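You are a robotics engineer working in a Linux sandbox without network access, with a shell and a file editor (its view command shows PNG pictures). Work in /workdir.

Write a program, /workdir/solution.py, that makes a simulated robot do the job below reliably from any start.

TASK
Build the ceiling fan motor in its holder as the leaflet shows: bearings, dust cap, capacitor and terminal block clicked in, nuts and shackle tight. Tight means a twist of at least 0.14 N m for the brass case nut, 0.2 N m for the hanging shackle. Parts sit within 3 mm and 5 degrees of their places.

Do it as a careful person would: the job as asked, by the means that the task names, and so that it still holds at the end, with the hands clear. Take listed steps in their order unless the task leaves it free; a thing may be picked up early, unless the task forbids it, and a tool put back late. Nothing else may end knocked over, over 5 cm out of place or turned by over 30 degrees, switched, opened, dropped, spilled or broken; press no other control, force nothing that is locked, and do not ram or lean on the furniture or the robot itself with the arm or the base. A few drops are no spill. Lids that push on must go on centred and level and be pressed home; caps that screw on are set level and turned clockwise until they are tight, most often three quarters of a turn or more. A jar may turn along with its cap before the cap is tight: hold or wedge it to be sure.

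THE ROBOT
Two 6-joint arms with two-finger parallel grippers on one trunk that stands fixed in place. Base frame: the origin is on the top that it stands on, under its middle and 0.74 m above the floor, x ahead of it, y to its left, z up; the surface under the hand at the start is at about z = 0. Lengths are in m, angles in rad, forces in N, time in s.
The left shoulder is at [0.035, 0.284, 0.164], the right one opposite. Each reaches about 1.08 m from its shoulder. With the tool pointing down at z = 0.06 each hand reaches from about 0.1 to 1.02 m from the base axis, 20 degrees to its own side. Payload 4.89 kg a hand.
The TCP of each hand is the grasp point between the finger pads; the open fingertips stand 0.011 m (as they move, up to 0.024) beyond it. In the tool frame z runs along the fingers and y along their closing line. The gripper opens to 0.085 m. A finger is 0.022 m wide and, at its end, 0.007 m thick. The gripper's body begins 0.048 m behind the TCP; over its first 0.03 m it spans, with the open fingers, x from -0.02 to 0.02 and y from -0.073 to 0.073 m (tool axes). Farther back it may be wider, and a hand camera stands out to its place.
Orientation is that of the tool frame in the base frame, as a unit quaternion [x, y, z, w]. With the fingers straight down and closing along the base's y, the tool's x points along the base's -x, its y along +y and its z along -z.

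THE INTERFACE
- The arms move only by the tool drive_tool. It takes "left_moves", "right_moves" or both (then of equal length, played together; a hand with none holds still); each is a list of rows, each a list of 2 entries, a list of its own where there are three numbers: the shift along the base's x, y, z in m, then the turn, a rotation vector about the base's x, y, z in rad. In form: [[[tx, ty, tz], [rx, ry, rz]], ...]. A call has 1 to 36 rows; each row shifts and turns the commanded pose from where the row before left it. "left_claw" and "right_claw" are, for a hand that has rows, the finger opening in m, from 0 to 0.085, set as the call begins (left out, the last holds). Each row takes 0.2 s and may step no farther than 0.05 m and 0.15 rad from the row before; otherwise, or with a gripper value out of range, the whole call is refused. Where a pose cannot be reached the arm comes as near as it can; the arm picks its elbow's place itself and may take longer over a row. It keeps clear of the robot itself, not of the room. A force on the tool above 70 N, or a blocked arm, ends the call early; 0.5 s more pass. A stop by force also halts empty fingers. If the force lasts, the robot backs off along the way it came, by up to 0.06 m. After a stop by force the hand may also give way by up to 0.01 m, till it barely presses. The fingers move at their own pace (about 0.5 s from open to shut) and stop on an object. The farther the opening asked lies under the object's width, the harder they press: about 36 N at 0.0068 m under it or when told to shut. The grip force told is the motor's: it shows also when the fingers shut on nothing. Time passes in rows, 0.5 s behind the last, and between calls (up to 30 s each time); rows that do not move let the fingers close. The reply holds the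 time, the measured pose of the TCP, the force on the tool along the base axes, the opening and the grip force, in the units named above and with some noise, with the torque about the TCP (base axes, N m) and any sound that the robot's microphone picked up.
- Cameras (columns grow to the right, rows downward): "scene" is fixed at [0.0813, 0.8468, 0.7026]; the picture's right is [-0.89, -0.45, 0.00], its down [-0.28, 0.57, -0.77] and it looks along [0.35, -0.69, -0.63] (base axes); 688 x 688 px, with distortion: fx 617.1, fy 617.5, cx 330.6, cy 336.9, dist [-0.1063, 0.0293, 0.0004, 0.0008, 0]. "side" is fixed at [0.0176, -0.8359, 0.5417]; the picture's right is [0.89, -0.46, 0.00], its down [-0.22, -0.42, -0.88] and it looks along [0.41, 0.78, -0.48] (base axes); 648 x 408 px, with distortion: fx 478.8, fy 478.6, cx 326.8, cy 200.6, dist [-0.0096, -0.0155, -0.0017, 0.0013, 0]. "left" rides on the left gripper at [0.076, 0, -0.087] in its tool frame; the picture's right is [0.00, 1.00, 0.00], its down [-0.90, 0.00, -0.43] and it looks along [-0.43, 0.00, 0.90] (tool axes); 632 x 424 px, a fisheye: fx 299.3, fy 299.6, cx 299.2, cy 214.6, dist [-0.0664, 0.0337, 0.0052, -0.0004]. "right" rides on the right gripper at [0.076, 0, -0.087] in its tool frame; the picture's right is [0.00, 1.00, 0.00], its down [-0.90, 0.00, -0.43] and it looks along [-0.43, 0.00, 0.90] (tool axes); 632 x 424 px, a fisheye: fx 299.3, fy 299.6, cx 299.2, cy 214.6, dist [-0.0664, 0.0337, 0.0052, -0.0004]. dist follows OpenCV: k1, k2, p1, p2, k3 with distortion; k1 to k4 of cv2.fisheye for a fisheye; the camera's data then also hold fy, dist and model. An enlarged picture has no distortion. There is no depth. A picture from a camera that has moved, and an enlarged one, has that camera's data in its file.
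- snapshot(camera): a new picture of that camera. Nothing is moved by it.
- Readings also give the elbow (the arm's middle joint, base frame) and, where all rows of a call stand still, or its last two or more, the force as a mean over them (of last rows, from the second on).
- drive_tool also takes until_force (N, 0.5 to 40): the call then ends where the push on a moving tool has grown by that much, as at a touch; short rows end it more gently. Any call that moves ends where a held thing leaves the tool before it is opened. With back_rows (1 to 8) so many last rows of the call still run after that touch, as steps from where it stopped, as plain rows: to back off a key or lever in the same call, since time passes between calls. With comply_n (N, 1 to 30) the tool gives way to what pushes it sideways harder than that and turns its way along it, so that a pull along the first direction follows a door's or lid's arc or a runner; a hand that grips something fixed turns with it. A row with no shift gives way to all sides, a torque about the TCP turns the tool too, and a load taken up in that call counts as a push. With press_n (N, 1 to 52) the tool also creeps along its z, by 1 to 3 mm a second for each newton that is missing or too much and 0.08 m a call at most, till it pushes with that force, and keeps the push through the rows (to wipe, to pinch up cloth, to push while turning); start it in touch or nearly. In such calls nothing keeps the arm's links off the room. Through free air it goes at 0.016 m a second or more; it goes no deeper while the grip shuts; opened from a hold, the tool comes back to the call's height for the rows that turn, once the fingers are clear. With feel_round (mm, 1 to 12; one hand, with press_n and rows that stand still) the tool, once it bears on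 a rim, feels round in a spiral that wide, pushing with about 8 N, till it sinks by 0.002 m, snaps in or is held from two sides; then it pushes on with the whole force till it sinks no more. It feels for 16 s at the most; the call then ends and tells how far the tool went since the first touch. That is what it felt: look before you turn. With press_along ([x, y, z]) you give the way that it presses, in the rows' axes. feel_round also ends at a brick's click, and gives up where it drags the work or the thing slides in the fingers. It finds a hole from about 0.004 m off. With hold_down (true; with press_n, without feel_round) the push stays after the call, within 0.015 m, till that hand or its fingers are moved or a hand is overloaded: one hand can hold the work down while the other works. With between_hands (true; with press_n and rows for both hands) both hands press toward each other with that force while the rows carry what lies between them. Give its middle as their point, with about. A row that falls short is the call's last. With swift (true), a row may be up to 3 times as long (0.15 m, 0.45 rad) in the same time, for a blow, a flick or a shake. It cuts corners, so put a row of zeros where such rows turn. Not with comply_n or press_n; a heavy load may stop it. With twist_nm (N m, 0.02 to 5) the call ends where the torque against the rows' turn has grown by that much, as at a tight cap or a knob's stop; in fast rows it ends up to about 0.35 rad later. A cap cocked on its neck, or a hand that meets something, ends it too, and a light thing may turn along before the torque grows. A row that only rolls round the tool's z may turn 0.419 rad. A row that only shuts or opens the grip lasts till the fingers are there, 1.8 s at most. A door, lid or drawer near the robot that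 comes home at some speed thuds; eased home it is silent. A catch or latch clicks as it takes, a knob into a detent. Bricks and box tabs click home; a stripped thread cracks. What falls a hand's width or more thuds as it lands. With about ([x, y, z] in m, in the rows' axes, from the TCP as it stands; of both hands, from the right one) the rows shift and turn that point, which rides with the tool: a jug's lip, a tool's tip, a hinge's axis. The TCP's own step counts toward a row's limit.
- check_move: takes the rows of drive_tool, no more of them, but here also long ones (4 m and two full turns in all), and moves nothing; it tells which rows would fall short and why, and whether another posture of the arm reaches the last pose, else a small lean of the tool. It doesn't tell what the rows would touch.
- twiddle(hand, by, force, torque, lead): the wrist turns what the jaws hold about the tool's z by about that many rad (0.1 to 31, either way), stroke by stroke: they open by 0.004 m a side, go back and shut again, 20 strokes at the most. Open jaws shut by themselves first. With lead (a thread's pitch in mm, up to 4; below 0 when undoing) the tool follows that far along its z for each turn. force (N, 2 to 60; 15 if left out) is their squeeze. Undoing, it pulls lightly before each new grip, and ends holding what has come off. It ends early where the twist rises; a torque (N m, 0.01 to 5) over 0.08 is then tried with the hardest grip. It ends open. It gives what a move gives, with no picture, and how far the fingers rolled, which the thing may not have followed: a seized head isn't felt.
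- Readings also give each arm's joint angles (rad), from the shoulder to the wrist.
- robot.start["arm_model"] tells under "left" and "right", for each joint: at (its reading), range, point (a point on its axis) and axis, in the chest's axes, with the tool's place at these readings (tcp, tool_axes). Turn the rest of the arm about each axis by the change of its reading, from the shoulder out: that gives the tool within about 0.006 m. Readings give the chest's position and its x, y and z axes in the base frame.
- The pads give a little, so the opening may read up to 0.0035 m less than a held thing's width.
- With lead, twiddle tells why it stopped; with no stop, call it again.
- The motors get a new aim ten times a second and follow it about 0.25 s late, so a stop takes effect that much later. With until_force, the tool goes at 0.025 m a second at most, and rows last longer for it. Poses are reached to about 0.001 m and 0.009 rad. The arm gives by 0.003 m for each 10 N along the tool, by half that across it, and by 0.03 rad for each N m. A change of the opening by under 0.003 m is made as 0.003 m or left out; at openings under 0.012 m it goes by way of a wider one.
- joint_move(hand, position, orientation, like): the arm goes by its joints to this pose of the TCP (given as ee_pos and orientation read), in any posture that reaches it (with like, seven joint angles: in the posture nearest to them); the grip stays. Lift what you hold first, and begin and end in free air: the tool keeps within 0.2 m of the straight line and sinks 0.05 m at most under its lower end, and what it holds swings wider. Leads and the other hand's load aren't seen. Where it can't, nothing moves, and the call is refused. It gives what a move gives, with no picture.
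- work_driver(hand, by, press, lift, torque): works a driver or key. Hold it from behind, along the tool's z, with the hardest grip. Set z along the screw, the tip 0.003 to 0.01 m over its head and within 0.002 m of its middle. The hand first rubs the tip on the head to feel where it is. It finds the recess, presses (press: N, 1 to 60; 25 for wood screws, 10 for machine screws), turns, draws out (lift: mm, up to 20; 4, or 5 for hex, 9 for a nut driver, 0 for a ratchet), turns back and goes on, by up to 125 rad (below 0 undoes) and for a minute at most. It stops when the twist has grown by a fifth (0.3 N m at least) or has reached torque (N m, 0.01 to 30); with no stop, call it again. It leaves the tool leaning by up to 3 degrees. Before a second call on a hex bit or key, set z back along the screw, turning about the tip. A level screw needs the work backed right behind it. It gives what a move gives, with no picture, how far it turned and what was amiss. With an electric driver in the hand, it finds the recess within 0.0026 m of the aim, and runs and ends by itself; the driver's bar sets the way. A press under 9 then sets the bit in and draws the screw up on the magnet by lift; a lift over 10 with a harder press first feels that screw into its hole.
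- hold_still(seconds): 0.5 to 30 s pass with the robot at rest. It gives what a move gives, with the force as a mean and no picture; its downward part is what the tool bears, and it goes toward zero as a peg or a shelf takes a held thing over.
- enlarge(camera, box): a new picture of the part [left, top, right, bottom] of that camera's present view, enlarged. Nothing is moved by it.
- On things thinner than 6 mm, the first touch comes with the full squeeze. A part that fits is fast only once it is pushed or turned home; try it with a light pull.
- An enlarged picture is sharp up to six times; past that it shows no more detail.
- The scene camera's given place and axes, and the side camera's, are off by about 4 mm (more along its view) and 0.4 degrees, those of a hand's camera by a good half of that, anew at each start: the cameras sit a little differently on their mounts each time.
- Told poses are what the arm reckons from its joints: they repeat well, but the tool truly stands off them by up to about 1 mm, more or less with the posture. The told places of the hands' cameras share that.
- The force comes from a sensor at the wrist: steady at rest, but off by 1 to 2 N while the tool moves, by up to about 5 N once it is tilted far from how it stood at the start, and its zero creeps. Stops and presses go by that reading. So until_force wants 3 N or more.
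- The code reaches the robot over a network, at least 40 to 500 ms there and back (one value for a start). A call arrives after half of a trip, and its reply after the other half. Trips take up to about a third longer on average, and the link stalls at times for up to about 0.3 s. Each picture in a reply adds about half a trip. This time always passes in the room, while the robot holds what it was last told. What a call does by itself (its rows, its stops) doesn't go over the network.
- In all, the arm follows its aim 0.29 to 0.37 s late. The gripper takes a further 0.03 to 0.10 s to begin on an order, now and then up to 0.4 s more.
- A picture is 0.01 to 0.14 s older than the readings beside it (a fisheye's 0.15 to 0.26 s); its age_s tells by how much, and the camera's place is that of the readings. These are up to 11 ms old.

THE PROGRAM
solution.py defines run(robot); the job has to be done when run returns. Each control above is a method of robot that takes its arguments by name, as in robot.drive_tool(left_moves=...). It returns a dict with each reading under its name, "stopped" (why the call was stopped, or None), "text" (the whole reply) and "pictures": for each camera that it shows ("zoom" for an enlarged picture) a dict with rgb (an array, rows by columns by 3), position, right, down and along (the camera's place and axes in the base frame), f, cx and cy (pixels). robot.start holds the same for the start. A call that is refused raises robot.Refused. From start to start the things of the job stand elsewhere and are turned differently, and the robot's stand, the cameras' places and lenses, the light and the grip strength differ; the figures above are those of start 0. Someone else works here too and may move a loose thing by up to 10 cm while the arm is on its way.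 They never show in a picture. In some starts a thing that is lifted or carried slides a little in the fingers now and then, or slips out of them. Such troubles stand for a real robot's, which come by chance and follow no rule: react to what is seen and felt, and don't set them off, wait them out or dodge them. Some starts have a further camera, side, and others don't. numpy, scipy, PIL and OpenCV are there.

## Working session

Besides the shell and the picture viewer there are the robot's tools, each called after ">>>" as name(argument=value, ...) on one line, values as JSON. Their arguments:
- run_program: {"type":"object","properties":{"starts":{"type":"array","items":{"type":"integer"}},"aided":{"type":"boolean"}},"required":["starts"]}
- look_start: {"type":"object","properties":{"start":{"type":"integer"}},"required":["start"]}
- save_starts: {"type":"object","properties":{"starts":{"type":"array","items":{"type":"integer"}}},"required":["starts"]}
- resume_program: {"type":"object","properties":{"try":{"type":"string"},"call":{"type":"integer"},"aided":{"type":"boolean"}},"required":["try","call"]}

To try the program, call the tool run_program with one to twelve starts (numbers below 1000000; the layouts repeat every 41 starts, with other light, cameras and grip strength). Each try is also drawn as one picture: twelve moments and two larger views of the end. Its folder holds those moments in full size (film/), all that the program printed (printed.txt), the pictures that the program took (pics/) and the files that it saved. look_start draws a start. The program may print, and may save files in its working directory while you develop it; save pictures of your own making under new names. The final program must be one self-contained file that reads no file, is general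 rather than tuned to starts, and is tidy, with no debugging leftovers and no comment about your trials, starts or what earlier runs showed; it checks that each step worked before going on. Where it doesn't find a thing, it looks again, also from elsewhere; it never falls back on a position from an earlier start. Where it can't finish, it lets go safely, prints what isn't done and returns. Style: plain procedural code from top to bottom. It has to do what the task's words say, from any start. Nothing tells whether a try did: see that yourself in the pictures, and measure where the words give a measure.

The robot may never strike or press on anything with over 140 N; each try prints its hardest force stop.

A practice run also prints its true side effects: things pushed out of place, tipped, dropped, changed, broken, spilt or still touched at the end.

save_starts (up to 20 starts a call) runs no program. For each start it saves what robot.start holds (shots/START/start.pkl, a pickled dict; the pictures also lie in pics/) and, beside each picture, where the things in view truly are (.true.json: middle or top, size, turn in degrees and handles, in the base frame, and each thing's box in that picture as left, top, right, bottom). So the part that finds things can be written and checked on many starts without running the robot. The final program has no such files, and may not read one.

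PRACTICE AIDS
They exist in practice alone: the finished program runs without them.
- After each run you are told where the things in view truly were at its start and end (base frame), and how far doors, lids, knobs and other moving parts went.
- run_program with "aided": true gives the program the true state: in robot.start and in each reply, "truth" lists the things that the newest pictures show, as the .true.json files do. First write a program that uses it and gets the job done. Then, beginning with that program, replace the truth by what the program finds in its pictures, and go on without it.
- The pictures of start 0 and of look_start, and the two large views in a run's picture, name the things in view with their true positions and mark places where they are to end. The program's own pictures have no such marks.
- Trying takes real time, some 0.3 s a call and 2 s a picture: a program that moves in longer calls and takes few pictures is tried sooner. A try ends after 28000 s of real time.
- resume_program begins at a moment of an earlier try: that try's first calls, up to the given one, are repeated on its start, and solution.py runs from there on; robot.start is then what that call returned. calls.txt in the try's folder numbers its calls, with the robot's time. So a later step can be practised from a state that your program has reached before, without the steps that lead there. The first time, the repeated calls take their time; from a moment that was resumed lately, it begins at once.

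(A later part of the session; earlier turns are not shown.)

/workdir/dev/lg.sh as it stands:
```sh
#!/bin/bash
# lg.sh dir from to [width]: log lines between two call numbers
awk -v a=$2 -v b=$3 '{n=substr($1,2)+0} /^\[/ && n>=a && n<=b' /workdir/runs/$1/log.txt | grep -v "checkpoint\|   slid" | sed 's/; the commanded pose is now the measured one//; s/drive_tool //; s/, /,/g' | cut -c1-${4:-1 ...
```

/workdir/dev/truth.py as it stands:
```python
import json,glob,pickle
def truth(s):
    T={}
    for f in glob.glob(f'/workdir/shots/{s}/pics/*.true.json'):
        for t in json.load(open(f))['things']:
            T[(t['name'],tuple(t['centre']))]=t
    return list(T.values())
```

```bash
cd /workdir && cat src/50_look.py; cat dev/hooks.py dev/go.py build.sh
```

```text
# ---------------------------------------------------------------- looking round

SEARCH_ORDER = [['cover'], ['canopy'], ['stator'], ['rotor ring'], ['carrier plate'],
                ['blue bearing', 'red bearing', 'dust cap'], ['washer'],
                ['capacitor', 'shackle', 'terminal block', 'sleeve', 'spacer', 'nut']]
KEYED = ('cover', 'carrier plate', 'terminal block', 'shackle')
PIECE_OF = {'shaft': ('stator',), 'stud': ('case',), 'stud in washer': ('case', 'washer')}
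REVERSIBLE = ('red bearing', 'blue bearing', 'spacer', 'sleeve', 'washer')


def begin(robot):
    W.clear()
    W.update(robot=robot, reading=robot.start, shapes=build_shapes(), things=[], held={}, bench={}, aim={}, lens={},
             pictured={}, misread={}, mount={}, offset={}, parked={}, last_seen=np.zeros(3), heard=False,
             misses=[], layers={}, taken=0, surroundings=np.array([[2., 0, 0]]), wall=0.64)
    for hand in HANDS:
        W['misread'][hand], W['mount'][hand], W['offset'][hand], W['parked'][hand] = [], np.eye(4), np.zeros(3), None
        W['lens'][hand] = (robot.start if hand in robot.start['pictures'] else call('snapshot', camera=hand))['pictures'][hand]
        note_camera(hand, W['lens'][hand])


def measure_bench(hand, pics):
    tone = np.vstack([tones(pic['rgb'][::4, ::4]).reshape(-1, 3) for pic in pics])
    W['bench'][hand] = np.median(tone[(tone[:, 1] > 0.1) & (tone[:, 2] > 0.1)], 0)
    W['layers'].clear()


def from_above(hand, x, y):
    """A wide picture of the bench round this place, in a list that is empty if the hand cannot get there."""
    leans = (0.35, 0.55, 0.15) if x < 0.33 else (0., 0.2, 0.4)
    poses = [view_pose(downward(np.pi + yaw, lean), np.array([x - 0.07 * (lean == 0), y, z]), 0, 0)
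             for z in (0.41, 0.37) for yaw in (0, 0.5, -0.5) for lean in leans]
    return [photo(hand, (x, y, 0), 0.2)] if first_free(hand, poses) else []


def spot_case(hand):
    """Finds the case roughly."""
    for x, y in ((0.36, -0.03), (0.42, 0.1), (0.42, -0.15)):
        for pic in from_above(hand, x, y):
            measure_bench(hand, [pic])
            W.pop('case', None)
            for thing in find(['case'], [pic], []):
                if thing['score'] > 0.45:
                    return dict(thing, T=frame(thing['T'][:3, 3] * (1, 1, 0), rot(heading(thing['T'][:3, 0]) * UP)))
    raise Trouble('the case is nowhere to be seen')


def find_holder():
    """Finds the case in its holder, and measures on it the cameras' mounts and how the two arms' readings differ."""
    cases = {}
    for hand in HANDS:
        if W['aim'][hand][0, 3] > 0.5:
            glide(hand, shifted(W['aim'][hand], (0.5 - W['aim'][hand][0, 3], 0, 0.02)), 0.03)
    for hand in HANDS:
        make_way(hand, 1)
        W['case'] = spot_case(hand)
        W['surroundings'], W['wall'] = surroundings(), W['case']['T'][0, 3] + WALL
        middle, pics = W['case']['T'][:3, 3] + 0.03 * UP, []
        for height, yaw in ((0.21, 0), (0.1, 0), (0.1, 2.2), (0.1, -2.2), (0.21, -1.6), (0.21, 1.6)):
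            if first_free(hand, [frame(middle + height * UP, downward(np.pi + yaw * share)) for share in (1, 0.8, 0.6, 0.4)]):
                pics.append(photo(hand, middle, 0.092))
        if len(pics) < 4:
            raise Trouble(f'the {hand} hand cannot get round the case')
        cases[hand] = measure_mount(hand, pics)
    middle = np.mean([T[:3, 3] for T in cases.values()], 0) * [1, 1, 0]
    for hand in HANDS:
        W['offset'][hand] = W['offset'][hand] + middle - cases[hand][:3, 3]
        W['aim'][hand] = shifted(W['aim'][hand], middle - cases[hand][:3, 3])
    W['case']['T'] = frame(middle, rot(np.mean([heading(T[:3, 0]) for T in cases.values()]) * UP))
    W['things'] = [W['case'], dict(kind='holder', T=W['case']['T'])]


def survey_places(shift=0.):
    """Each hand's places for pictures from above that together show the whole bench."""
    x, y, _ = W['case']['T'][:3, 3]
    return [(hand, ahead + shift, y + columns[i] + shift * MIRROR[hand][1])
            for hand, columns in (('left', (0.05, 0.3)), ('right', (-0.17, -0.4)))
            for ahead, i in ((0.22, 0), (x + 0.15, 0), (x + 0.2, 1), (0.27, 1))]


def survey_pictures():
    pics = []
    for hand in HANDS[::-1]:
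        make_way(hand, 1)
        taken = [pic for place in survey_places() if place[0] == hand for pic in from_above(*place)]
        measure_bench(hand, taken)
        pics += taken
    return pics


def note_stand(stator):
    """Notes the wooden stand that a stator hides beneath it."""
    W['things'] = [thing for thing in W['things'] if thing['kind'] != 'stand']
    W['things'].append(dict(kind='stand', T=frame(stator['T'][:3, 3] * (1, 1, 0))))


def add_found(wanted, pics):
    """Looks for the wanted kinds in the pictures and notes them as loose parts."""
    for group in SEARCH_ORDER:
        if group == ['washer'] and not known('tray'):
            washers = find(['washer'] * 2, pics, W['things'])
            W['things'] += find(['tray'], pics, W['things'] + washers) + find(['stand'], pics, W['things'])
            if known('stator') and not known('stand'):
                note_stand(known('stator')[0])
        W['things'] += [dict(thing, loose=True) for thing in find([kind for kind in wanted if kind in group], pics, W['things'])]


def known(kind):
    return [thing for thing in W['things'] if thing['kind'] == kind]


def forget(thing):
    W['things'] = [other for other in W['things'] if other is not thing]


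def screened(pic, thing):
    """The picture, with the other things that hide some of this one noted as its screens."""
    points, screens = thinned(cloud_of(thing), 60), pic['screens'][:1]
    for other in W['things']:
        near = norm(middle_of(other) - middle_of(thing)) < form_of(other)['size'] + form_of(thing)['size'] + 0.06
        if near and other is not thing and other['kind'] not in PIECE_OF.get(thing['kind'], ()):
            faces = moved(other['T'], form_of(other)['faces'])
            if hidden(pic['eye'], points + 0.001 * UP, faces).mean() > 0.03:
                screens = screens + [faces]
    return dict(pic, screens=screens)


def unobstructed(eye, thing):
    """The share of the thing that no other thing hides from there."""
    points, share = thinned(cloud_of(thing), 30) + 0.002 * UP, 1.
    line = np.linspace(middle_of(thing), eye, 12)
    for other in W['things']:
        if other is not thing and norm(line - middle_of(other)).min() < form_of(other)['size'] + form_of(thing)['size']:
            share -= hidden(moved(inverse(other['T']), eye), moved(inverse(other['T']), points), form_of(other)['faces']).mean()
    return share


def hand_costs(point):
    """How far it goes against the grain to use each hand at this point."""
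    return {hand: 3 * max(0., point[1] * MIRROR[hand][1] + 0.03) + 0.15 * (W['parked'][hand] is not None) for hand in HANDS}


def close_ups(thing, size):
    """Two pictures of the thing from near by, from directions that differ."""
    point, boxes, costs = middle_of(thing), hand_boxes(0.085), hand_costs(middle_of(thing))
    options = []
    for side, park, yaw in product(HANDS, range(len(PARKS)), np.arange(12) * np.pi / 6):
        away = abs(rotvec(downward(yaw) @ tool(side)[:3, :3].T)[2])
        away += 8 * abs(thing['T'][:3, 2] @ level(yaw + np.pi / 2)) ** 2 * (thing['kind'] == 'capacitor')
        cost = costs[side] + 0.3 * (W['parked'][OTHER[side]] != park) + 0.1 * away
        for lean, far in product((0, 0.3, 0.55, 0.8), (0, 0.07, 0.14)):
            slants = (lean * 0.6 - 0.08, lean * 0.3 + 0.5)
            options += [(cost + lean + 12 * far + extra, side, park, yaw, lean, far, np.add(slants, shift))
                        for extra, shift in ((0, (0, 0)), (0.7, (0.3, 0.2)), (0.7, (0, -0.2)))]
    arounds = {(side, park): scene(side, park=park) for side in HANDS for park in range(len(PARKS))}
    best = (np.inf,)
    for cost, side, park, yaw, lean, far, slants in sorted(options, key=lambda option: option[0]):
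        if cost > best[0]:
            break
        poses = [view_pose(downward(yaw, lean), point, 0.185 + 0.8 * size + far, slant) for slant in slants]
        around = arounds[side, park]
        if all(arm_room(side, T, boxes, around) is not None and room_at(T, boxes, around) > 0.02 for T in poses):
            cost += 2 * sum(1 - unobstructed(moved(T, CAMERA_AT), thing) for T in poses)
            best = min(best, (cost, side, park, poses), key=lambda item: item[0])
    if best[0] == np.inf:
        raise Trouble(f"no view of the {thing['kind']}")
    _, side, park, poses = best
    make_way(side, park)
    pics = []
    for T in poses:
        travel(side, T, claw=0.085)
        pics.append(photo(side, point, size))
    return pics


def leaning_axes(kind):
    """All ways a part may lie or lean, some 15 degrees apart."""
    tips = [np.zeros(3)] + [level(a * 2 * np.pi / n) * angle for angle, n in ((0.27, 6), (0.55, 12), (0.8, 12)) for a in range(n)]
    kept, round_part = [], kind not in ('shackle', 'terminal block')
    for tip in tips if round_part else tips[:7]:
        for way, period, _ in KINDS[kind][3][:None if round_part else 1]:
            for R in rest_axes(way, period):
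                R = rot(tip) @ R
                nearest = max((abs(R[:, 2] @ K[:, 2]) if kind in REVERSIBLE else R[:, 2] @ K[:, 2] for K in kept), default=0)
                if not round_part or nearest < 0.975:
                    kept.append(R)
    return kept


def best_pose(kind, axes, middle, pics, reach, tries):
    """The best match in the pictures of a part with one of these axes, round the middle: (score, pose)."""
    form = W['shapes'][kind]
    poses = [frame(middle - R @ form['middle'], R) for R in axes]
    best = (-1, None)
    for _, T in search(form, poses, pics, reach, 0.8 * MM, np.arange(-14, 15, 2) * MM)[:tries]:
        T = search(form, [T], pics, 2 * MM, 0.5 * MM, np.arange(-3, 4) * MM)[0][1]
        T = fit(form, T, pics, (2, 2, 2, 6, 6, 6), reaches=(1.5, 1, 0.7, 0.5, 0.35, 0.25))
        best = max(best, (match(form, T, pics), T), key=lambda item: item[0])
    return best


def lay_flat(thing, pics):
    """Puts a part that was measured as lying nearly flat on something exactly so."""
    form, T = form_of(thing), thing['T']
    ups = [rot(way)[2] * sign for way, _, _ in KINDS[thing['kind']][3] for sign in (1, -1)]
    if thing['kind'] not in KEYED and len(ups) > 2:
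        ups.append(unit(T[2, :3] * (1, 1, 0)))
    up = max(ups, key=lambda up: up @ T[2, :3])
    if up @ T[2, :3] > np.cos(0.07):
        T = turned(T, swing(T[:3, :3] @ up, UP), middle_of(thing))
        low = (form['cloud'] @ up).min() + T[2, 3]
        others = [other for other in W['things'] if other is not thing]
        drop = min((z - low for z in supports(middle_of(thing), others)), key=abs)
        T = shifted(T, drop * UP * (abs(drop) < 0.0025))
        thing['T'] = fit(form, T, pics, (1, 1, 0.02, 0.02, 0.02, 2), reaches=(0.7, 0.5, 0.35, 0.25))


def turned_to_marks(marks, T, pics, span):
    """The pose turned about its own axis, by up to span degrees, to where the pictures show its holes or studs."""
    form = W['shapes'][marks]
    poses = [T @ frame(R=rot(angle * UP)) for angle in np.radians(np.arange(-span, span + 0.1, 0.5))]
    T = max(poses, key=lambda T: sum(match_map(form, T, pic, shrink_for(pic, T, 0.7 * MM), 0)[0, 0] for pic in pics))
    return fit(form, T, pics, (0.01, 0.01, 0.01, 0.01, 0.01, 1), T[:3, :3], reaches=(0.7, 0.5, 0.35))


def red_end_first(T, pics):
    """The capacitor's pose, or that pose end for end, whichever has its red end where the pictures show it."""
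    form = W['shapes']['capacitor']

    def merit(T):
        redness = 0
        for pic in pics:
            uv, paint, area = painted(form, T, pic, 2000)
            red = paint == list(PAINTS).index('copper')
            if red.any():
                redness += slide_sum(layer(pic, 1, 'copper'), uv[red], area[red, None], 1, 0)[0, 0] - 0.5 * area[red].sum()
        return match(form, T, pics) + redness / (20 * MM) ** 2

    return max((T, fit(form, T @ frame(38 * MM * UP, rot(ON_HEAD)), pics, (1, 1, 1, 2, 2, 2))), key=merit)


def inspect(thing):
    """Measures a loose part's pose, and its kind, from near by. Tells whether it was there."""
    kind, middle, small = thing['kind'], middle_of(thing), form_of(thing)['size'] < 0.04
    pics = close_ups(thing, form_of(thing)['size'] + 0.016)
    pics = [screened(pic, thing) if small else pic for pic in pics]
    axes = [rot([0, 0, yaw]) @ thing['T'][:3, :3] for yaw in (0, -0.15, 0.15)]
    score, T = best_pose(kind, axes, middle, pics, 0.01, 2)
    if score < 0.72 and small:
        for other in ('nut', 'spacer') if kind in ('nut', 'spacer') else (kind,):
            rival = best_pose(other, leaning_axes(other), middle, pics, 0.012, 6)
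            if rival[0] > score + 0.02:
                (score, T), kind = rival, other
    if score < 0.42:
        return False
    if kind != thing['kind']:
        doubles = [other for other in W['things'] if other.get('loose') and other['kind'] == kind and not other.get('sure')]
        if doubles:
            min(doubles, key=lambda other: other['score'])['kind'] = thing['kind']
    thing.update(kind=kind, T=red_end_first(T, pics) if kind == 'capacitor' else T, score=score, sure=True)
    lay_flat(thing, pics)
    if kind == 'cover':
        thing['T'] = turned_to_marks('holes', thing['T'], pics, 60)
    if kind == 'stator' and ON_STAND / 2 < thing['T'][2, 3] < 2 * ON_STAND and tilt_of(thing['T']) < 0.1:
        note_stand(thing)
    for tray in known('tray') if kind == 'washer' else ():
        across, _, height = moved(inverse(tray['T']), middle_of(thing)) / MM - (RAIL, 0, 0)
        tray['T'] = tray['T'] @ frame((across * MM * (abs(across) < 8 and height > 18), 0, 0))
    return True


def look_near(thing, spot):
    """Forgets where a part was that has dropped or been moved, and looks for it round the spot."""
    forget(thing)
    W['last_seen'], hand = spot, min(HANDS, key=hand_costs(spot).get)
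    make_way(hand, 1)
    pics = from_above(hand, max(spot[0], 0.22), spot[1])
    for found in find([thing['kind']], pics, W['things']) if pics else ():
        log('found near', found['kind'], round(found['score'], 2), mm(middle_of(found)))
        W['things'] += [dict(found, loose=True, chosen=1)] * (found['score'] > 0.42)


def confirmed(thing, kind):
    """Inspects a part, and looks for it if it is not there. Tells whether it is there and of this kind."""
    if not inspect(thing):
        look_near(thing, middle_of(thing))
        return False
    return thing['kind'] == kind


def locate(kind):
    """A loose part of this kind, measured from near by. If none is where it was, the bench is searched again."""
    for _ in range(4):
        loose = [thing for thing in known(kind) if thing.get('loose')]
        if loose:
            thing = max(loose, key=lambda thing: thing['score'] + (thing['T'][2, 2] > 0.95) + thing.get('chosen', 0))
            if confirmed(thing, kind):
                return thing
    phantoms, near = [], W['last_seen']
    for shift in (0, 0.06):
        pics = []
        places = sorted(survey_places(shift), key=lambda place: norm(near[:2] - place[1:]))
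        for hand, x, y in places:
            make_way(hand, 1)
            pics += from_above(hand, x, y)
            last = (hand, x, y) == places[-1]
            for _ in range(3 if last else 1):
                for thing in find([kind], pics if last else pics[-1:], W['things'] + phantoms):
                    log('found again', kind, round(thing['score'], 2), mm(middle_of(thing)))
                    if last or thing['score'] > 0.5:
                        phantoms.append(dict(thing))
                        W['things'].append(thing)
                        thing['loose'] = True
                        if not inspect(thing):
                            forget(thing)
                        elif thing['kind'] == kind:
                            return thing
    raise Lost(f'the {kind} cannot be found')


# ======== dev hooks
import glob, pickle, time, os, sys, traceback, json
DEV = dict(n=0, calls=0, t0=time.time(), pics=[])
def log(*a):
    with open('log.txt', 'a') as f: print(f"[{DEV['calls']} {W['reading'].get('clock',0):.0f}s]", *a, file=f)
def mm(v): return (np.asarray(v) * 1000).round(1).tolist()
def deg(v): return np.degrees(v).round(1).tolist()
_call, _photo = call, photo
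def call(name, **a):
    DEV['calls'] += 1
    r = _call(name, **a)
    DEV['last'] = r
    if r.get('stopped') and 'as much as was asked' not in r['stopped'] or name in ('twiddle',) or any(k in a for k in ('press_n',)) or 'thud' in r['text'] or 'sound' in r['text'] or 'heard' in r['text']:
        h = 'left' if 'left_moves' in a or a.get('hand') == 'left' else 'right'
        log('  ', name, {k: v for k, v in a.items() if 'moves' not in k}, '->', [l[:170] for l in r['text'].split('\n') if not l.startswith(('left_', 'right_', 'chest', 'clock', 'left joints', 'right joints'))],
            mm(r[h + '_ee_pos']), 'F', r[h + '_ft_force'], 'M', r[h + '_torque'], 'w', r[h + '_width'])
    if 'truth' in r:
        for t in r['truth']: DEV.setdefault('truth', {})[t['name']] = t
    return r
def photo(hand, point, size):
    aim = W['aim'][hand]; pic = _photo(hand, point, size); open('track.txt', 'a').write(f"{DEV['n'] + 1} {hand} {mm(tool(hand)[:3, 3] - aim[:3, 3])} {mm(rotvec(tool(hand)[:3, :3] @ aim[:3, :3].T))}\n"); DEV['n'] += 1; pic['name'] = n = f"p{DEV['n']:03d}"
    cv2.imwrite(n + '.jpg', pic['rgb'][:, :, ::-1], [cv2.IMWRITE_JPEG_QUALITY, 97])
    pickle.dump(dict({k: v for k, v in pic.items() if k not in ('rgb', 'layers')}, tool=tool(hand), width=opening(hand), bench=dict(W['bench']), call=DEV['calls']), open(n + '.pkl', 'wb'))
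    return pic
def checkpoint(name):
    if DEV.get('nocheck'): return
    pickle.dump(dict(W={k: v for k, v in W.items() if k not in ('robot', 'shapes', 'reading', 'layers')}, calls=DEV['calls'], n=DEV['n'], clock=W['reading']['clock'], ee=W['reading']['right_ee_pos']), open(f"state_{DEV['calls']:04d}_{name}.pkl", 'wb'))
    log('== checkpoint', name, f"real {time.time()-DEV['t0']:.0f}s cpu {time.process_time():.0f}s")
def restore(robot, f=None):
    if f is None:
        for f in sorted(glob.glob('/workdir/runs/*_start' + os.getcwd().split('_start')[-1] + '/state_*.pkl'))[::-1]:
            s = pickle.load(open(f, 'rb'))
            if abs(s.get('clock', -9) - robot.start['clock']) < 2.5 and norm(np.array(s['ee']) - robot.start['right_ee_pos']) < 0.002: break
        else: raise SystemExit('no checkpoint at clock %s' % robot.start['clock'])
    s = pickle.load(open(f, 'rb')); W.clear(); W.update(s['W'], robot=robot, reading=robot.start, shapes=build_shapes()); DEV.update(calls=s['calls'], n=s['n'])
    W['layers'] = {}; W.setdefault('taken', 0); W['pictured'] = {}; W.setdefault('heard', False); W.setdefault('misread', {'right': [np.array([-.0008, .0006, -.0002])], 'left': [np.array([.0007, .0001, .0002])]})
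KINDNAME = {'bright rotor ring': 'rotor ring', 'rewound stator': 'stator', 'brass spacer': 'spacer', 'small copper-brown cover': 'cover', 'case washer': 'washer', 'blue carrier plate': 'carrier plate', 'black rubber sleeve': 'sleeve', 'copper-brown canopy': 'canopy', 'red-sealed bearing': 'red bearing', 'brass case nut': 'nut', 'blue-sealed bearing': 'blue bearing', 'steel dust cap': 'dust cap', 'white can capacitor': 'capacitor', 'terminal block': 'terminal block', 'hanging shackle': 'shackle'}
def true_off(thing):
    c = [np.array(t.get('middle', t.get('centre'))) - middle_of(thing) for t in DEV['last'].get('truth', DEV.get('truths', [])) if KINDNAME.get(t['name']) == thing['kind']]
    return 'true-est ' + str(mm(min(c, key=norm))) if c else ''
_call2 = call
def call(name, **a):
    r = _call2(name, **a)
    if r.get('truth'): DEV['truths'] = r['truth']
    return r
_inspect, _measure = inspect, measure
def inspect(thing):
    k, m = thing['kind'], middle_of(thing); ok = _inspect(thing)
    log('inspect', k, '->', thing['kind'] if ok else 'NOT THERE', f"p{DEV['n'] - 1:03d}", round(thing['score'], 2), mm(middle_of(thing)), 'moved', round(1000 * norm(middle_of(thing) - m), 1), 'tilt', deg(tilt_of(thing['T'])), true_off(thing))
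    return ok
def measure(thing, pics, rises=(0,)):
    s = _measure(thing, pics, rises)
    if true_off(thing): log('   ', true_off(thing))
    return s
def guarded(step):
    def f(*a):
        try: return step(*a)
        except (Trouble, Lost): raise
        except Exception:
            log('BUG', traceback.format_exc()); raise Trouble('bug')
    return f
def run(robot):
    try:
        if robot.start['clock'] > 5: restore(robot)
        else:
            begin(robot); persist(3, guarded(survey))
            log('things', [(t['kind'], round(t.get('score', 0), 2), mm(middle_of(t))) for t in W['things']])
            log('survey lacks', [k for i, k in enumerate(PARTS) if sum(t['kind'] == k for t in W['things']) <= PARTS[:i].count(k)])
            checkpoint('survey')
        DEV['lenient'] = LENIENT
        for kind in unfitted():
            try:
                try: persist(3, guarded(fit_part), kind)
                except Lost:
                    persist(2, guarded(survey_again)); log('things', [(t['kind'], round(t.get('score', 0), 2), mm(middle_of(t))) for t in W['things'] if t.get('loose')])
                    persist(2, guarded(fit_part), kind)
                checkpoint(kind.split()[0])
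            except (Lost, Trouble) as e:
                log('GAVE UP', kind, e)
                if kind in ('stator', 'cover', 'carrier plate', 'canopy'): break
        log('unfitted', unfitted())
        persist(2, withdraw); log('END')
    except Exception:
        log('FATAL', traceback.format_exc())
LENIENT = True
#!/bin/bash
# build.sh            -> final solution.py ; build.sh dev/x.py -> dev build with hooks and that file appended
cd /workdir
if [ -z "$1" ]; then cat src/*.py > solution.py; else cat src/*.py dev/hooks.py "$@" > solution.py; fi
python3 -m py_compile solution.py && wc -l solution.py
```

```bash
cd /workdir && dev/lg.sh 047_start6 60 100 260; echo ------; dev/lg.sh 047_start11 870 900 260; tail -30 runs/047_start11/log.txt | cut -c1-200
```

```text
[62 176s] in hand p026 0.44 0.48 1 [0.4,-0.0,0.3] [0.0,-0.0,0.0]
[64 182s] set down 0.2
[70 189s] inspect red bearing -> red bearing p027 0.91 [499.1,-424.3,5.0] moved 1.1 tilt 0.0 true-est [-0.1,-0.7,0.0]
[70 189s] located red bearing 27 0.91 [499.1,-424.3,5.0] 0.0
[70 189s] plan ['right',1,0] 2.11 120.0
[74 197s] sight case p029 0.78 [-0.1,0.1,-0.0] [0.0,0.0,-0.1]
[77 208s] hover red bearing p031 [0.   0.03] here [0.1,-0.0,-0.0] [-0.0,-0.0,0.0] best [3.5,1.0,-0.0]
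[77 208s] TROUBLE the red bearing has been moved
[81 213s] inspect red bearing -> NOT THERE p032 0.91 [499.1,-424.3,5.0] moved 0.0 tilt 0.0 true-est [-34.1,58.3,0.0]
[81 213s] TROUBLE no clear way for the right hand
[81 213s] TROUBLE no clear way for the right hand
[81 213s] TROUBLE no clear way for the right hand
[81 213s] TROUBLE no clear way for the right hand
[81 213s] GAVE UP red bearing no clear way for the right hand
[81 213s] TROUBLE no clear way for the right hand
[81 213s] TROUBLE no clear way for the right hand
[81 213s] TROUBLE no clear way for the right hand
[81 213s] TROUBLE no clear way for the right hand
[81 213s] TROUBLE no clear way for the right hand
[81 213s] GAVE UP rotor ring no clear way for the right hand
[81 213s] TROUBLE no clear way for the right hand
[81 213s] TROUBLE no clear way for the right hand
[81 213s] TROUBLE no clear way for the right hand
[81 213s] TROUBLE no clear way for the right hand
[81 213s] TROUBLE no clear way for the right hand
[81 213s] GAVE UP stator no clear way for the right hand
[81 213s] unfitted ['red bearing','rotor ring','stator','spacer','cover','washer','washer','washer','nut','nut','nut','blue bearing','dust cap','carrier plate','terminal block','capacitor','sleeve','canopy','shackle']
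[81 213s] TROUBLE no clear way for the right hand
[81 213s] TROUBLE no clear way for the right hand
[81 213s] FATAL Traceback (most recent call last):
------
[871 2233s] in hand p196 0.47 0.54 1 [0.4,0.0,0.0] [0.0,0.1,0.0]
[874 2246s] slid to 94.7 [-0.6  0.3  5.6]
[880 2254s] sight canopy p197 0.67 [0.1,-0.4,1.2] [-0.1,-0.3,-0.1]
[880 2254s]     true-est [0.2,-0.6,-1.0]
[885 2265s] inspect shackle -> shackle p199 0.65 [242.9,-254.7,13.3] moved 1.1 tilt 90.0 
[885 2265s] located shackle 199 0.65 [242.9,-254.7,13.3] 90.0
[885 2265s] move shackle ['right',0,100] 3.94 [632.4,-335.0,13.3]
[887 2275s] hover shackle p201 [0.58 0.59] here [-0.2,-0.5,-0.1] [-0.1,-0.0,-0.0] best [-0.2,-0.5,-0.1]
[889 2281s] gripped [-0.2,0.3,-0.3] width 32.8 32.4 36.2 [ 0.8 -0.2 -0.1]
[892 2288s] in hand p202 0.43 0.41 1 [0.1,-0.4,0.1] [0.0,-0.0,0.0]
[893 2293s]    {'until_force': 5} -> ['the right wrist leant on something,up to 42 N','hardest press of base,trunk or arm so far: 42 N','stops so far: 1','stopped in row 9 (right hand): the arm was blocked (hand on something outside)'] [582.1,-335.4,38.0] F [1
[893 2293s] TROUBLE something lies in the way
[895 2302s] TROUBLE no clear way for the right hand
[895 2302s] TROUBLE no clear way for the right hand
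[895 2302s] TROUBLE no clear way for the right hand
[895 2302s] TROUBLE no clear way for the right hand
[895 2302s] GAVE UP shackle no clear way for the right hand
[895 2302s] unfitted ['shackle']
[895 2302s] TROUBLE no clear way for the right hand
[895 2302s] TROUBLE no clear way for the right hand
[895 2302s] FATAL Traceback (most recent call last):
[885 2265s] move shackle ['right', 0, 100] 3.94 [632.4, -335.0, 13.3]
[887 2275s] hover shackle p201 [0.58 0.59] here [-0.2, -0.5, -0.1] [-0.1, -0.0, -0.0] best [-0.2, -0.5, -0.1]
[889 2281s] gripped [-0.2, 0.3, -0.3] width 32.8 32.4 36.2 [ 0.8 -0.2 -0.1]
[892 2288s] in hand p202 0.43 0.41 1 [0.1, -0.4, 0.1] [0.0, -0.0, 0.0]
[892 2288s]   slid p202 0.43 0.52 1 [0.8, -0.3, -3.0] [-0.0, -15.7, 0.2]
[893 2293s]    drive_tool {'until_force': 5} -> ['the right wrist leant on something, up to 42 N', 'hardest press of base, trunk or arm so far: 42 N', 'stops so far: 1', 'stopped in row 9 (right hand)
[893 2293s] TROUBLE something lies in the way
[895 2302s] == checkpoint recovered real 2350s cpu 106s
[895 2302s] TROUBLE no clear way for the right hand
[895 2302s] == checkpoint recovered real 2358s cpu 113s
[895 2302s] TROUBLE no clear way for the right hand
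[895 2302s] == checkpoint recovered real 2365s cpu 120s
[895 2302s] TROUBLE no clear way for the right hand
[895 2302s] == checkpoint recovered real 2371s cpu 126s
[895 2302s] TROUBLE no clear way for the right hand
[895 2302s] == checkpoint recovered real 2378s cpu 133s
[895 2302s] GAVE UP shackle no clear way for the right hand
[895 2302s] unfitted ['shackle']
[895 2302s] TROUBLE no clear way for the right hand
[895 2302s] == checkpoint recovered real 2384s cpu 139s
[895 2302s] TROUBLE no clear way for the right hand
[895 2302s] == checkpoint recovered real 2390s cpu 145s
[895 2302s] FATAL Traceback (most recent call last):
  File "solution.py", line 2485, in run
    persist(2, withdraw); log('END')
    ~~~~~~~^^^^^^^^^^^^^
  File "solution.py", line 2360, in persist
    raise Lost(reason)
<run_path>.Lost: no clear way for the right hand
```

```bash
cd /workdir && dev/lg.sh 047_start9 915 1000 230
```

```text
[915 2244s] hover canopy p219 [0.61 0.61] here [-0.3,-0.3,0.1] [-0.1,0.1,-0.1] best [-0.3,-0.3,0.1]
[917 2249s] gripped [-0.1,0.2,-0.2] width 29.5 29.6 27.8 [-1.2 -0.1  0.9]
[920 2256s] in hand p220 0.53 0.61 1 [0.4,-0.1,0.1] [0.0,0.1,0.0]
[923 2268s] slid to 94.6 [-0.5  0.1  0.4]
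[929 2274s] sight canopy p221 0.7 [0.3,-0.1,1.5] [-0.3,-0.1,0.1]
[929 2274s]     true-est [0.7,-0.1,-1.3]
[934 2285s] inspect shackle -> shackle p223 0.71 [239.3,-185.0,13.3] moved 0.1 tilt 90.0 
[934 2285s] located shackle 223 0.71 [239.3,-185.0,13.3] 90.0
[934 2285s] move shackle ['right',0,-60] 1.26 [545.0,-335.0,0.0]
[936 2294s] hover shackle p225 [0.74 0.75] here [-0.3,-0.2,-0.0] [-0.1,-0.0,-0.1] best [-0.2,0.3,-0.0]
[938 2299s] gripped [-0.0,-0.4,0.1] width 32.8 32.4 27.4 [ 0.9 -0.2  0.6]
[939 2301s]    {} -> ['stopped in row 5 (right hand): the held thing left the tool'] [243.6,-161.9,72.5] F [1.1,-0.5,-0.1] M [0.07,0.17,-0.09] w 0.0
[939 2301s] TROUBLE the shackle has left the fingers
[944 2314s] found near shackle 0.66 [245.2,-179.0,13.3]
[948 2320s] inspect shackle -> shackle p227 0.68 [244.9,-179.7,13.3] moved 0.8 tilt 90.0 
[948 2320s] located shackle 227 0.68 [244.9,-179.7,13.3] 90.0
[948 2320s] move shackle ['right',1,-50] 1.09 [545.0,-275.0,0.0]
[950 2327s] hover shackle p229 [0.73 0.72] here [0.4,0.5,0.0] [-0.1,0.1,0.0] best [0.5,0.8,-0.1]
[952 2333s] gripped [0.2,0.3,0.2] width 32.8 32.4 27.6 [ 0.8 -1.4  1.2]
[955 2342s] in hand p230 0.29 0.33 0 [0.3,-0.2,0.1] [-0.0,-0.0,-0.0]
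[957 2348s] set down 0.0
[963 2358s] inspect shackle -> shackle p231 0.63 [546.2,-274.7,27.4] moved 1.2 tilt 0.0 
[963 2358s] located shackle 231 0.63 [546.2,-274.7,27.4] 0.0
[963 2358s] plan ['right',1,0] 1.04 -30.0
[967 2371s] sight shaft p233 0.77 [0.1,-0.7,0.4] [-0.1,0.1,-0.4]
[969 2377s] hover shackle p235 [0.55 0.55] here [0.1,0.4,-0.0] [0.2,0.1,0.4] best [0.2,0.4,-0.0]
[971 2383s] gripped [-0.1,0.4,-0.5] width 24.0 26.6 28.5 [0.2 0.2 0.5]
[974 2389s] in hand p236 0.1 0.14 0 [-0.2,0.5,-0.1] [0.0,-0.0,-0.0]
[977 2394s] slid to 184.0 [ 0.5 -1.6  1.7]
[978 2412s]    {'press_n': 8,'feel_round': 3,'press_along': [0,0,-1]} -> ['the right tool went since the first touch: [0.0019,-0.0005,-0.0002]','heard: pop'] [320.6,36.1,235.1] F [-0.6,0.4,5.5] M [0.19,0.42,-0.02] w 0.024
[978 2412s] felt [2.1,-0.4,-0.1]
[978 2412s] TROUBLE the shackle does not go in
[987 2433s] inspect shackle -> shackle p237 0.63 [547.0,-276.8,27.4] moved 18.1 tilt 0.0 
[987 2433s] located shackle 237 0.63 [547.0,-276.8,27.4] 0.0
[987 2433s] plan ['right',1,0] 1.04 -30.0
[991 2445s] sight shaft p239 0.05 [-1.9,-1.9,-1.6] [-0.3,0.0,-0.0]
[991 2445s] TROUBLE the shaft cannot be made out
```

```bash
cd /workdir && R=047 python3 dev/show.py 4 400 9:230 9:231 9:232 9:235 9:236 9:237 9:239 9:240 && dev/lg.sh 047_start9 978 1100 200 | tail -40; cat dev/show.py
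```

```text
[978 2412s]    {'press_n': 8,'feel_round': 3,'press_along': [0,0,-1]} -> ['the right tool went since the first touch: [0.0019,-0.0005,-0.0002]','heard: pop'] [320.6,36.1,235.1] F [-0.6,0.4,5.5] M [0.1
[978 2412s] felt [2.1,-0.4,-0.1]
[978 2412s] TROUBLE the shackle does not go in
[987 2433s] inspect shackle -> shackle p237 0.63 [547.0,-276.8,27.4] moved 18.1 tilt 0.0 
[987 2433s] located shackle 237 0.63 [547.0,-276.8,27.4] 0.0
[987 2433s] plan ['right',1,0] 1.04 -30.0
[991 2445s] sight shaft p239 0.05 [-1.9,-1.9,-1.6] [-0.3,0.0,-0.0]
[991 2445s] TROUBLE the shaft cannot be made out
[1009 2486s] things [('shackle',0.57,[546.7,-277.3,27.5])]
[1013 2500s] inspect shackle -> shackle p249 0.66 [547.1,-276.4,27.4] moved 1.0 tilt 0.0 
[1013 2500s] located shackle 249 0.66 [547.1,-276.4,27.4] 0.0
[1013 2500s] plan ['right',1,0] 1.04 -30.0
[1017 2513s] sight shaft p251 0.05 [-1.5,-2.7,0.2] [-0.1,0.0,-0.0]
[1017 2513s] TROUBLE the shaft cannot be made out
[1021 2523s] inspect shackle -> shackle p253 0.65 [546.9,-276.7,27.4] moved 0.4 tilt 0.0 
[1021 2523s] located shackle 253 0.65 [546.9,-276.7,27.4] 0.0
[1021 2523s] plan ['right',1,0] 1.04 -30.0
[1025 2536s] sight shaft p255 0.05 [-1.5,-2.9,0.1] [-0.3,-0.2,0.0]
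[1025 2536s] TROUBLE the shaft cannot be made out
[1025 2536s] GAVE UP shackle the shaft cannot be made out
[1025 2536s] unfitted ['shackle']
[1027 2545s] END
import sys,cv2,numpy as np
# show.py cols size start:n ... (run prefix in env R)
import os
cols,size=int(sys.argv[1]),int(sys.argv[2]); ims=[]
for a in sys.argv[3:]:
    s,n=a.split(':'); d=s if '_' in s else f"{os.environ.get('R','036')}_start{s}"
    im=cv2.imread(f'/workdir/runs/{d}/p{int(n):03d}.jpg'); im=(255*(cv2.resize(im,(size,size),interpolation=3)/255.)**.8).astype(np.uint8)
    cv2.putText(im,a,(2,14),0,.5,(0,255,255),1); ims.append(im)
while len(ims)%cols: ims.append(0*ims[0])
cv2.imwrite('/workdir/dev/m.png',np.vstack([np.hstack(ims[i:i+cols]) for i in range(0,len(ims),cols)]))
```

View /workdir/dev/m.png

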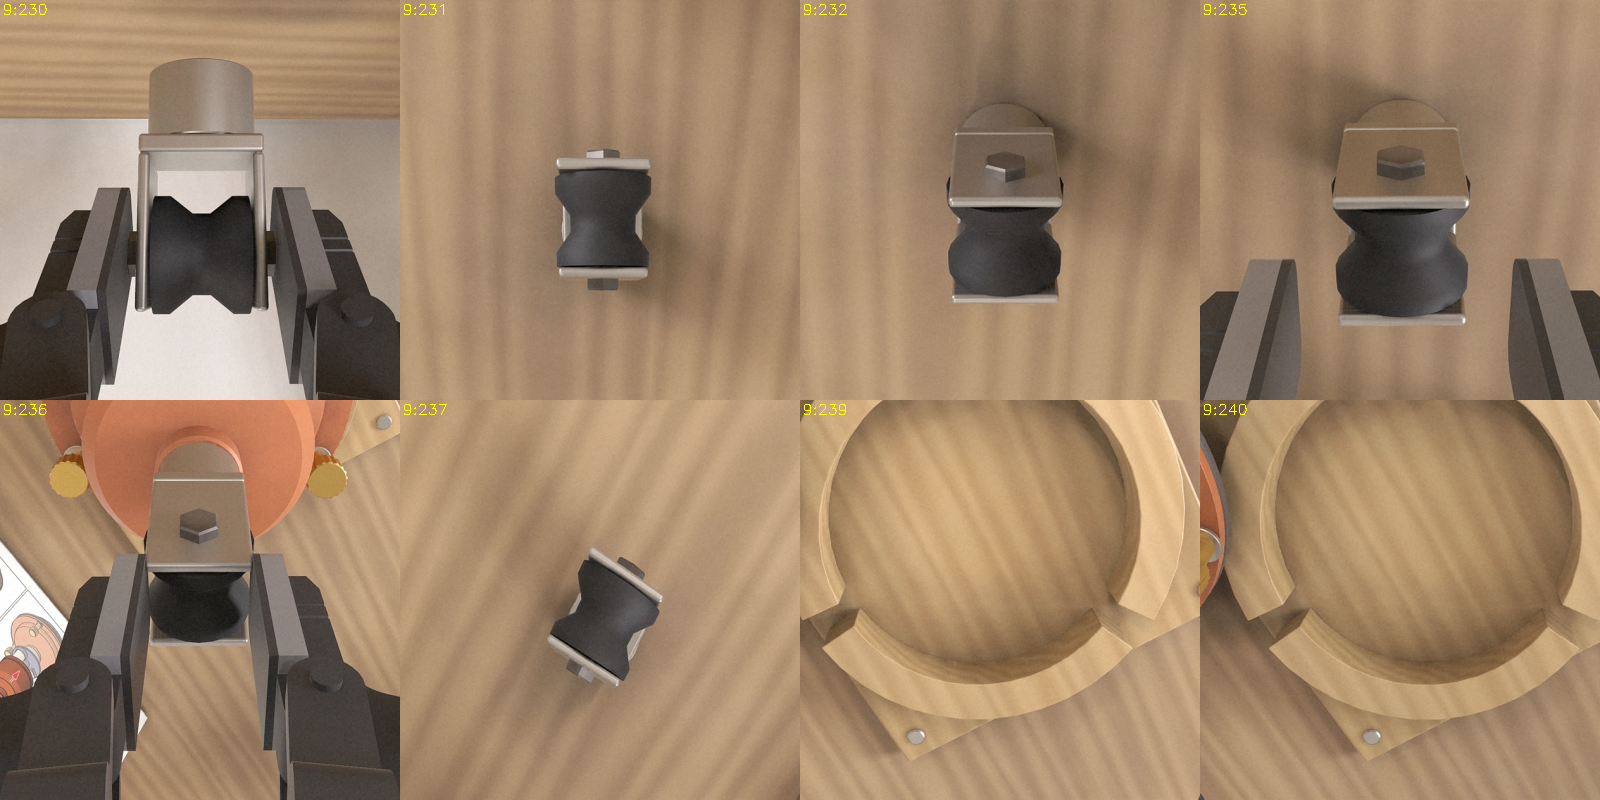

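```bash
cd /workdir && ls runs/047_start9 | grep -v "^p[0-9]\|^state" ; awk 'NR>=972 && NR<=992' runs/047_start9/calls.txt | cut -c1-330; grep "^\[97[4-9]\|^\[98" runs/047_start9/log.txt | cut -c1-400; ls runs/047_start9/film
```

```text
calls.txt
film
film.png
log.txt
pics
printed.txt
solution.py
track.txt
972 2384.5 s drive_tool
973 2389.4 s drive_tool
974 2389.5 s enlarge
975 2391.2 s drive_tool
976 2392.8 s drive_tool
977 2394.3 s drive_tool
978 2411.7 s drive_tool
979 2413.1 s drive_tool
980 2418.6 s drive_tool
981 2420.6 s drive_tool
982 2422.4 s drive_tool
983 2426.4 s drive_tool
984 2430.1 s drive_tool
985 2430.3 s enlarge
986 2433.4 s drive_tool
987 2433.6 s enlarge
988 2443.3 s drive_tool
989 2443.4 s enlarge
990 2444.9 s drive_tool
991 2445.1 s enlarge
992 2452.3 s drive_tool
[974 2389s] in hand p236 0.1 0.14 0 [-0.2, 0.5, -0.1] [0.0, -0.0, -0.0]
[974 2389s]   slid p236 0.1 0.35 0 [-1.7, -0.1, 0.1] [0.2, -18.5, 0.1]
[977 2394s] slid to 184.0 [ 0.5 -1.6  1.7]
[978 2412s]    drive_tool {'press_n': 8, 'feel_round': 3, 'press_along': [0, 0, -1]} -> ['the right tool went since the first touch: [0.0019, -0.0005, -0.0002]', 'heard: pop'] [320.6, 36.1, 235.1] F [-0.6, 0.4, 5.5] M [0.19, 0.42, -0.02] w 0.024
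[978 2412s] felt [2.1, -0.4, -0.1]
[978 2412s] TROUBLE the shackle does not go in
[983 2426s] == checkpoint recovered real 2507s cpu 106s
[987 2433s] inspect shackle -> shackle p237 0.63 [547.0, -276.8, 27.4] moved 18.1 tilt 0.0 
[987 2433s] located shackle 237 0.63 [547.0, -276.8, 27.4] 0.0
[987 2433s] plan ['right', 1, 0] 1.04 -30.0
00_0s.png
01_69s.png
02_123s.png
03_229s.png
04_354s.png
05_556s.png
06_907s.png
07_1124s.png
08_1389s.png
09_1711s.png
10_2107s.png
11_2545s.png
```

```bash
cd /workdir && cat src/10_arm.py | sed -n 60,190p; cat dev/lib.py | head -60; ls runs/047_start6/state* | head; ls runs/047_start11/state* | tail -9
```

```text
    return np.array([np.cos(angle), np.sin(angle), 0.])


def frame(p=(0, 0, 0), R=None):
    T = np.eye(4)
    T[:3, 3] = p
    if R is not None:
        T[:3, :3] = R
    return T


def inverse(T):
    return frame(-T[:3, :3].T @ T[:3, 3], T[:3, :3].T)


def moved(T, points):
    return points @ T[:3, :3].T + T[:3, 3]


def shifted(T, d):
    return frame(T[:3, 3] + d, T[:3, :3])


def turned(T, v, about=None):
    about = T[:3, 3] if about is None else about
    return frame(about + rot(v) @ (T[:3, 3] - about), rot(v) @ T[:3, :3])


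def swing(a, b):
    """The shortest turn that takes direction a to direction b, as a rotation vector."""
    n = cross(a, b)
    return (unit(n) if norm(n) > 1e-9 else np.array([1., 0, 0])) * np.arctan2(norm(n), a @ b)


def heading(v):
    return np.arctan2(v[1], v[0])


def tilt_of(T):
    return np.arccos(np.clip(T[2, 2], -1, 1))


def downward(yaw, lean=0.):
    """Tool axes with the fingers down, leaning towards yaw. At a positive lean the camera is on the upper side."""
    return rot([0, 0, yaw]) @ rot([0, np.pi - lean, 0]) @ rot([0, 0, np.pi])


# ---------------------------------------------------------------- the arms' shape

def joints_for(hand, T):
    """The joint angles for a pose of the tool; None if it is out of reach."""
    m = MIRROR[hand]
    z, x = T[:3, 2] * m, T[:3, 0] * m
    w = T[:3, 3] * m - 0.242 * z - SHOULDER
    r = np.hypot(w[0], w[1])
    if r < 0.15:
        return None
    q1 = heading(w) - np.arcsin(0.134 / r)
    ahead, side = level(q1), level(q1 + np.pi / 2)
    u = unit(cross(z, side))
    a, b = (w - 0.1 * u) @ ahead, (w - 0.1 * u)[2]
    c = (a * a + b * b - 0.425 ** 2 - 0.392 ** 2) / (2 * 0.425 * 0.392)
    if abs(c) > 1:
        return None
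    q3 = np.arccos(c)
    q2 = np.arctan2(a, b) - np.arctan2(0.392 * np.sin(q3), 0.425 + 0.392 * c)
    q = np.array([q1, q2, q3, q2 + q3 + np.arctan2(u[2], u @ ahead), np.arccos(z @ side),
                  np.arctan2(x @ cross(u, z), -x @ u)])
    return q if np.all(q > JOINT_LOW) and np.all(q < JOINT_HIGH) else None


def arm_at(hand, q):
    """The tool's frame, and balls (x, y, z, radius) that fill the arm: 28 for its links, then 12 for its wrist."""
    ahead, side = level(q[0]), level(q[0] + np.pi / 2)
    elbow = SHOULDER + 0.425 * (ahead * np.sin(q[1]) + UP * np.cos(q[1]))
    wrist = elbow + 0.392 * (ahead * np.sin(q[1] + q[2]) + UP * np.cos(q[1] + q[2]))
    u = ahead * np.cos(q[3] - q[1] - q[2]) + UP * np.sin(q[3] - q[1] - q[2])
    z = side * np.cos(q[4]) + cross(side, u) * np.sin(q[4])
    x = cross(u, z) * np.sin(q[5]) - u * np.cos(q[5])
    w = wrist + 0.134 * side + 0.1 * u
    links = [(SHOULDER - 0.14 * UP, SHOULDER + 0.01 * UP, 0.072, 4),
             (SHOULDER + 0.06 * side, SHOULDER + 0.16 * side, 0.066, 4),
             (0.9 * SHOULDER + 0.1 * elbow + 0.138 * side, elbow + 0.138 * side, 0.058, 9),
             (elbow + 0.01 * side, elbow + 0.16 * side, 0.064, 3),
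             (0.9 * elbow + 0.1 * wrist, 0.15 * elbow + 0.85 * wrist, 0.046, 8),
             (wrist - 0.02 * side, wrist + 0.09 * side, 0.047, 4),
             (w - 0.125 * u, w - 0.04 * u, 0.047, 3),
             (w - 0.025 * z, w + 0.09 * z, 0.045, 5)]
    m = MIRROR[hand]
    balls = np.vstack([np.c_[np.linspace(a, b, n) * m, np.full(n, r)] for a, b, r, n in links])
    return frame((w + 0.242 * z) * m, np.c_[x * m, cross(z * m, x * m), z * m]), balls


def finger_reach(width):
    """How far the fingertips stand beyond the TCP at this opening."""
    return 0.0243 - 0.05715 + np.sqrt(0.05715 ** 2 - ((width - 0.012) / 2) ** 2)


def hand_boxes(width, shut=None):
    """Low and high corners of boxes that fill the hand while it shuts from width to shut. The pads come first."""
    shut = width if shut is None else shut
    tip, root = finger_reach(shut) / MM, finger_reach(width) / MM - 37.5
    a, b = shut / 2 / MM, width / 2 / MM
    finger = [(-11, a, root, 11, b + 7, tip), (-8, a + 7, root, 8, b + 14, tip - 6),
              (-14, a + 1, root - 22, 14, b + 36, root + 4)]
    boxes = [box for x0, y0, z0, x1, y1, z1 in finger
             for box in ((x0, y0, z0, x1, y1, z1), (x0, -y1, z0, x1, -y0, z1))]
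    span = 67 + b / 5
    boxes += [(-21, -span, -100, 21, span, -46), (-21, a - 8, -50, 21, b + 20, root - 8),
              (-21, -b - 20, -50, 21, 8 - a, root - 8), (-40, -32, -160, 40, 32, -98), (-26, -41, -160, 26, 41, -98),
              (-58, -22, -122, -30, 22, -80), (62, -17, -116, 101, 17, -79), (38, -8, -128, 75, 8, -100)]
    return np.array(boxes).reshape(-1, 2, 3) * MM


def box_gaps(boxes, points):
    """Distance of every point from every box."""
    middle, half = np.float32([boxes.mean(1), (boxes[:, 1] - boxes[:, 0]) / 2])[..., None]
    squares = 0
    for i, along in enumerate(np.ascontiguousarray(points.T, np.float32)):
        squares = squares + np.maximum(abs(along - middle[:, i]) - half[:, i], 0) ** 2
    return np.sqrt(squares)


def ball_gap(a, b):
    return (norm(a[:, None, :3] - b[:, :3]) - a[:, None, 3] - b[:, 3]).min()


def own_gap(T, balls, boxes):
    """How near the hand and wrist come to their own arm."""
    hand = box_gaps(boxes, moved(inverse(T), balls[:28, :3])) - balls[:28, 3]
    return min(hand.min(), ball_gap(balls[32:], balls[:17]))
import os; os.environ["OPENBLAS_NUM_THREADS"]="1"; import cv2; cv2.setNumThreads(1)
import glob, json, time, os, sys, pickle
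for f in sorted(glob.glob('/workdir/src/*.py')): exec(compile(open(f).read(), f, 'exec'))
W['shapes']=SH=build_shapes(); W['bench']={}; W['layers']={}; import itertools; NUM=itertools.count(100000)
def load(f,hand=None):
    c=json.load(open(f[:-4]+'.json')); rgb=np.ascontiguousarray(cv2.imread(f)[:,:,::-1])
    hand=hand or ('left' if 'left' in f else 'right')
    return dict(rgb=rgb,eye=np.array(c['position']),axes=np.array([c['right'],c['down'],c['along']]),f=c['f'],centre=np.array([c['cx'],c['cy']]),screens=[],number=next(NUM),hand=hand,name=f)
def overlay(form,T,pic,size=420,crop=True):
    _,uv,n,l=outline(form,T,pic,3000)
    c=project(pic,moved(T,form['middle'])); r=form['size']*1.15*pic['f']/norm(moved(T,form['middle'])-pic['eye'])
    if not crop: c=np.array([316,316.]); r=316
    k=size/2/r; im=cv2.warpAffine(pic['rgb'][:,:,::-1].copy(),np.array([[k,0,size/2-k*c[0]],[0,k,size/2-k*c[1]]]),(size,size),flags=2)
    im=(255*(im/255.)**.75).astype(np.uint8)
    for p in (uv-c)*k+size/2: cv2.circle(im,(int(p[0]*8),int(p[1]*8)),6,(0,255,0),-1,cv2.LINE_AA,3)
    return im
def sheet(ims,cols):
    ims=list(ims)
    while len(ims)%cols: ims.append(0*ims[0])
    cv2.imwrite('/workdir/dev/m.png',np.vstack([np.hstack(ims[i:i+cols]) for i in range(0,len(ims),cols)]))
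def label(im,t): cv2.putText(im,t,(2,12),0,.42,(0,255,255),1); return im
sys.path.insert(0,'/workdir/dev')
from truth import truth
NAMES={'bright rotor ring':'rotor ring','rewound stator':'stator','brass spacer':'spacer','small copper-brown cover':'cover','case washer':'washer','blue carrier plate':'carrier plate','black rubber sleeve':'sleeve','copper-brown canopy':'canopy','red-sealed bearing':'red bearing','brass case nut':'nut','blue-sealed bearing':'blue bearing','steel dust cap':'dust cap'}
def survey_dir(s): return '/workdir/runs/007_start0' if s==0 else f'/workdir/runs/008_start{s}'
def lp(d,n):
    p=pickle.load(open(f'{d}/p{n:03d}.pkl','rb')); p['rgb']=np.ascontiguousarray(cv2.imread(f'{d}/p{n:03d}.jpg')[:,:,::-1]); p['number']=next(NUM); W['bench'].update(p['bench']); return p
def state(d,name=''):
    s=pickle.load(open(sorted(glob.glob(f'{d}/state_*{name}*.pkl'))[-1],'rb')); W.update(s['W']); return s
def mm(v): return (np.asarray(v)*1000).round(1).tolist()
def deg(v): return np.degrees(v).round(1).tolist()
runs/047_start6/state_0051_survey.pkl
runs/047_start6/state_0077_recovered.pkl
runs/047_start6/state_0081_recovered.pkl
runs/047_start11/state_0761_terminal_in.pkl
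runs/047_start11/state_0775_terminal.pkl
runs/047_start11/state_0811_capacitor_in.pkl
runs/047_start11/state_0825_capacitor.pkl
runs/047_start11/state_0849_sleeve_in.pkl
runs/047_start11/state_0855_sleeve.pkl
runs/047_start11/state_0874_canopy_in.pkl
runs/047_start11/state_0880_canopy.pkl
runs/047_start11/state_0895_recovered.pkl
```

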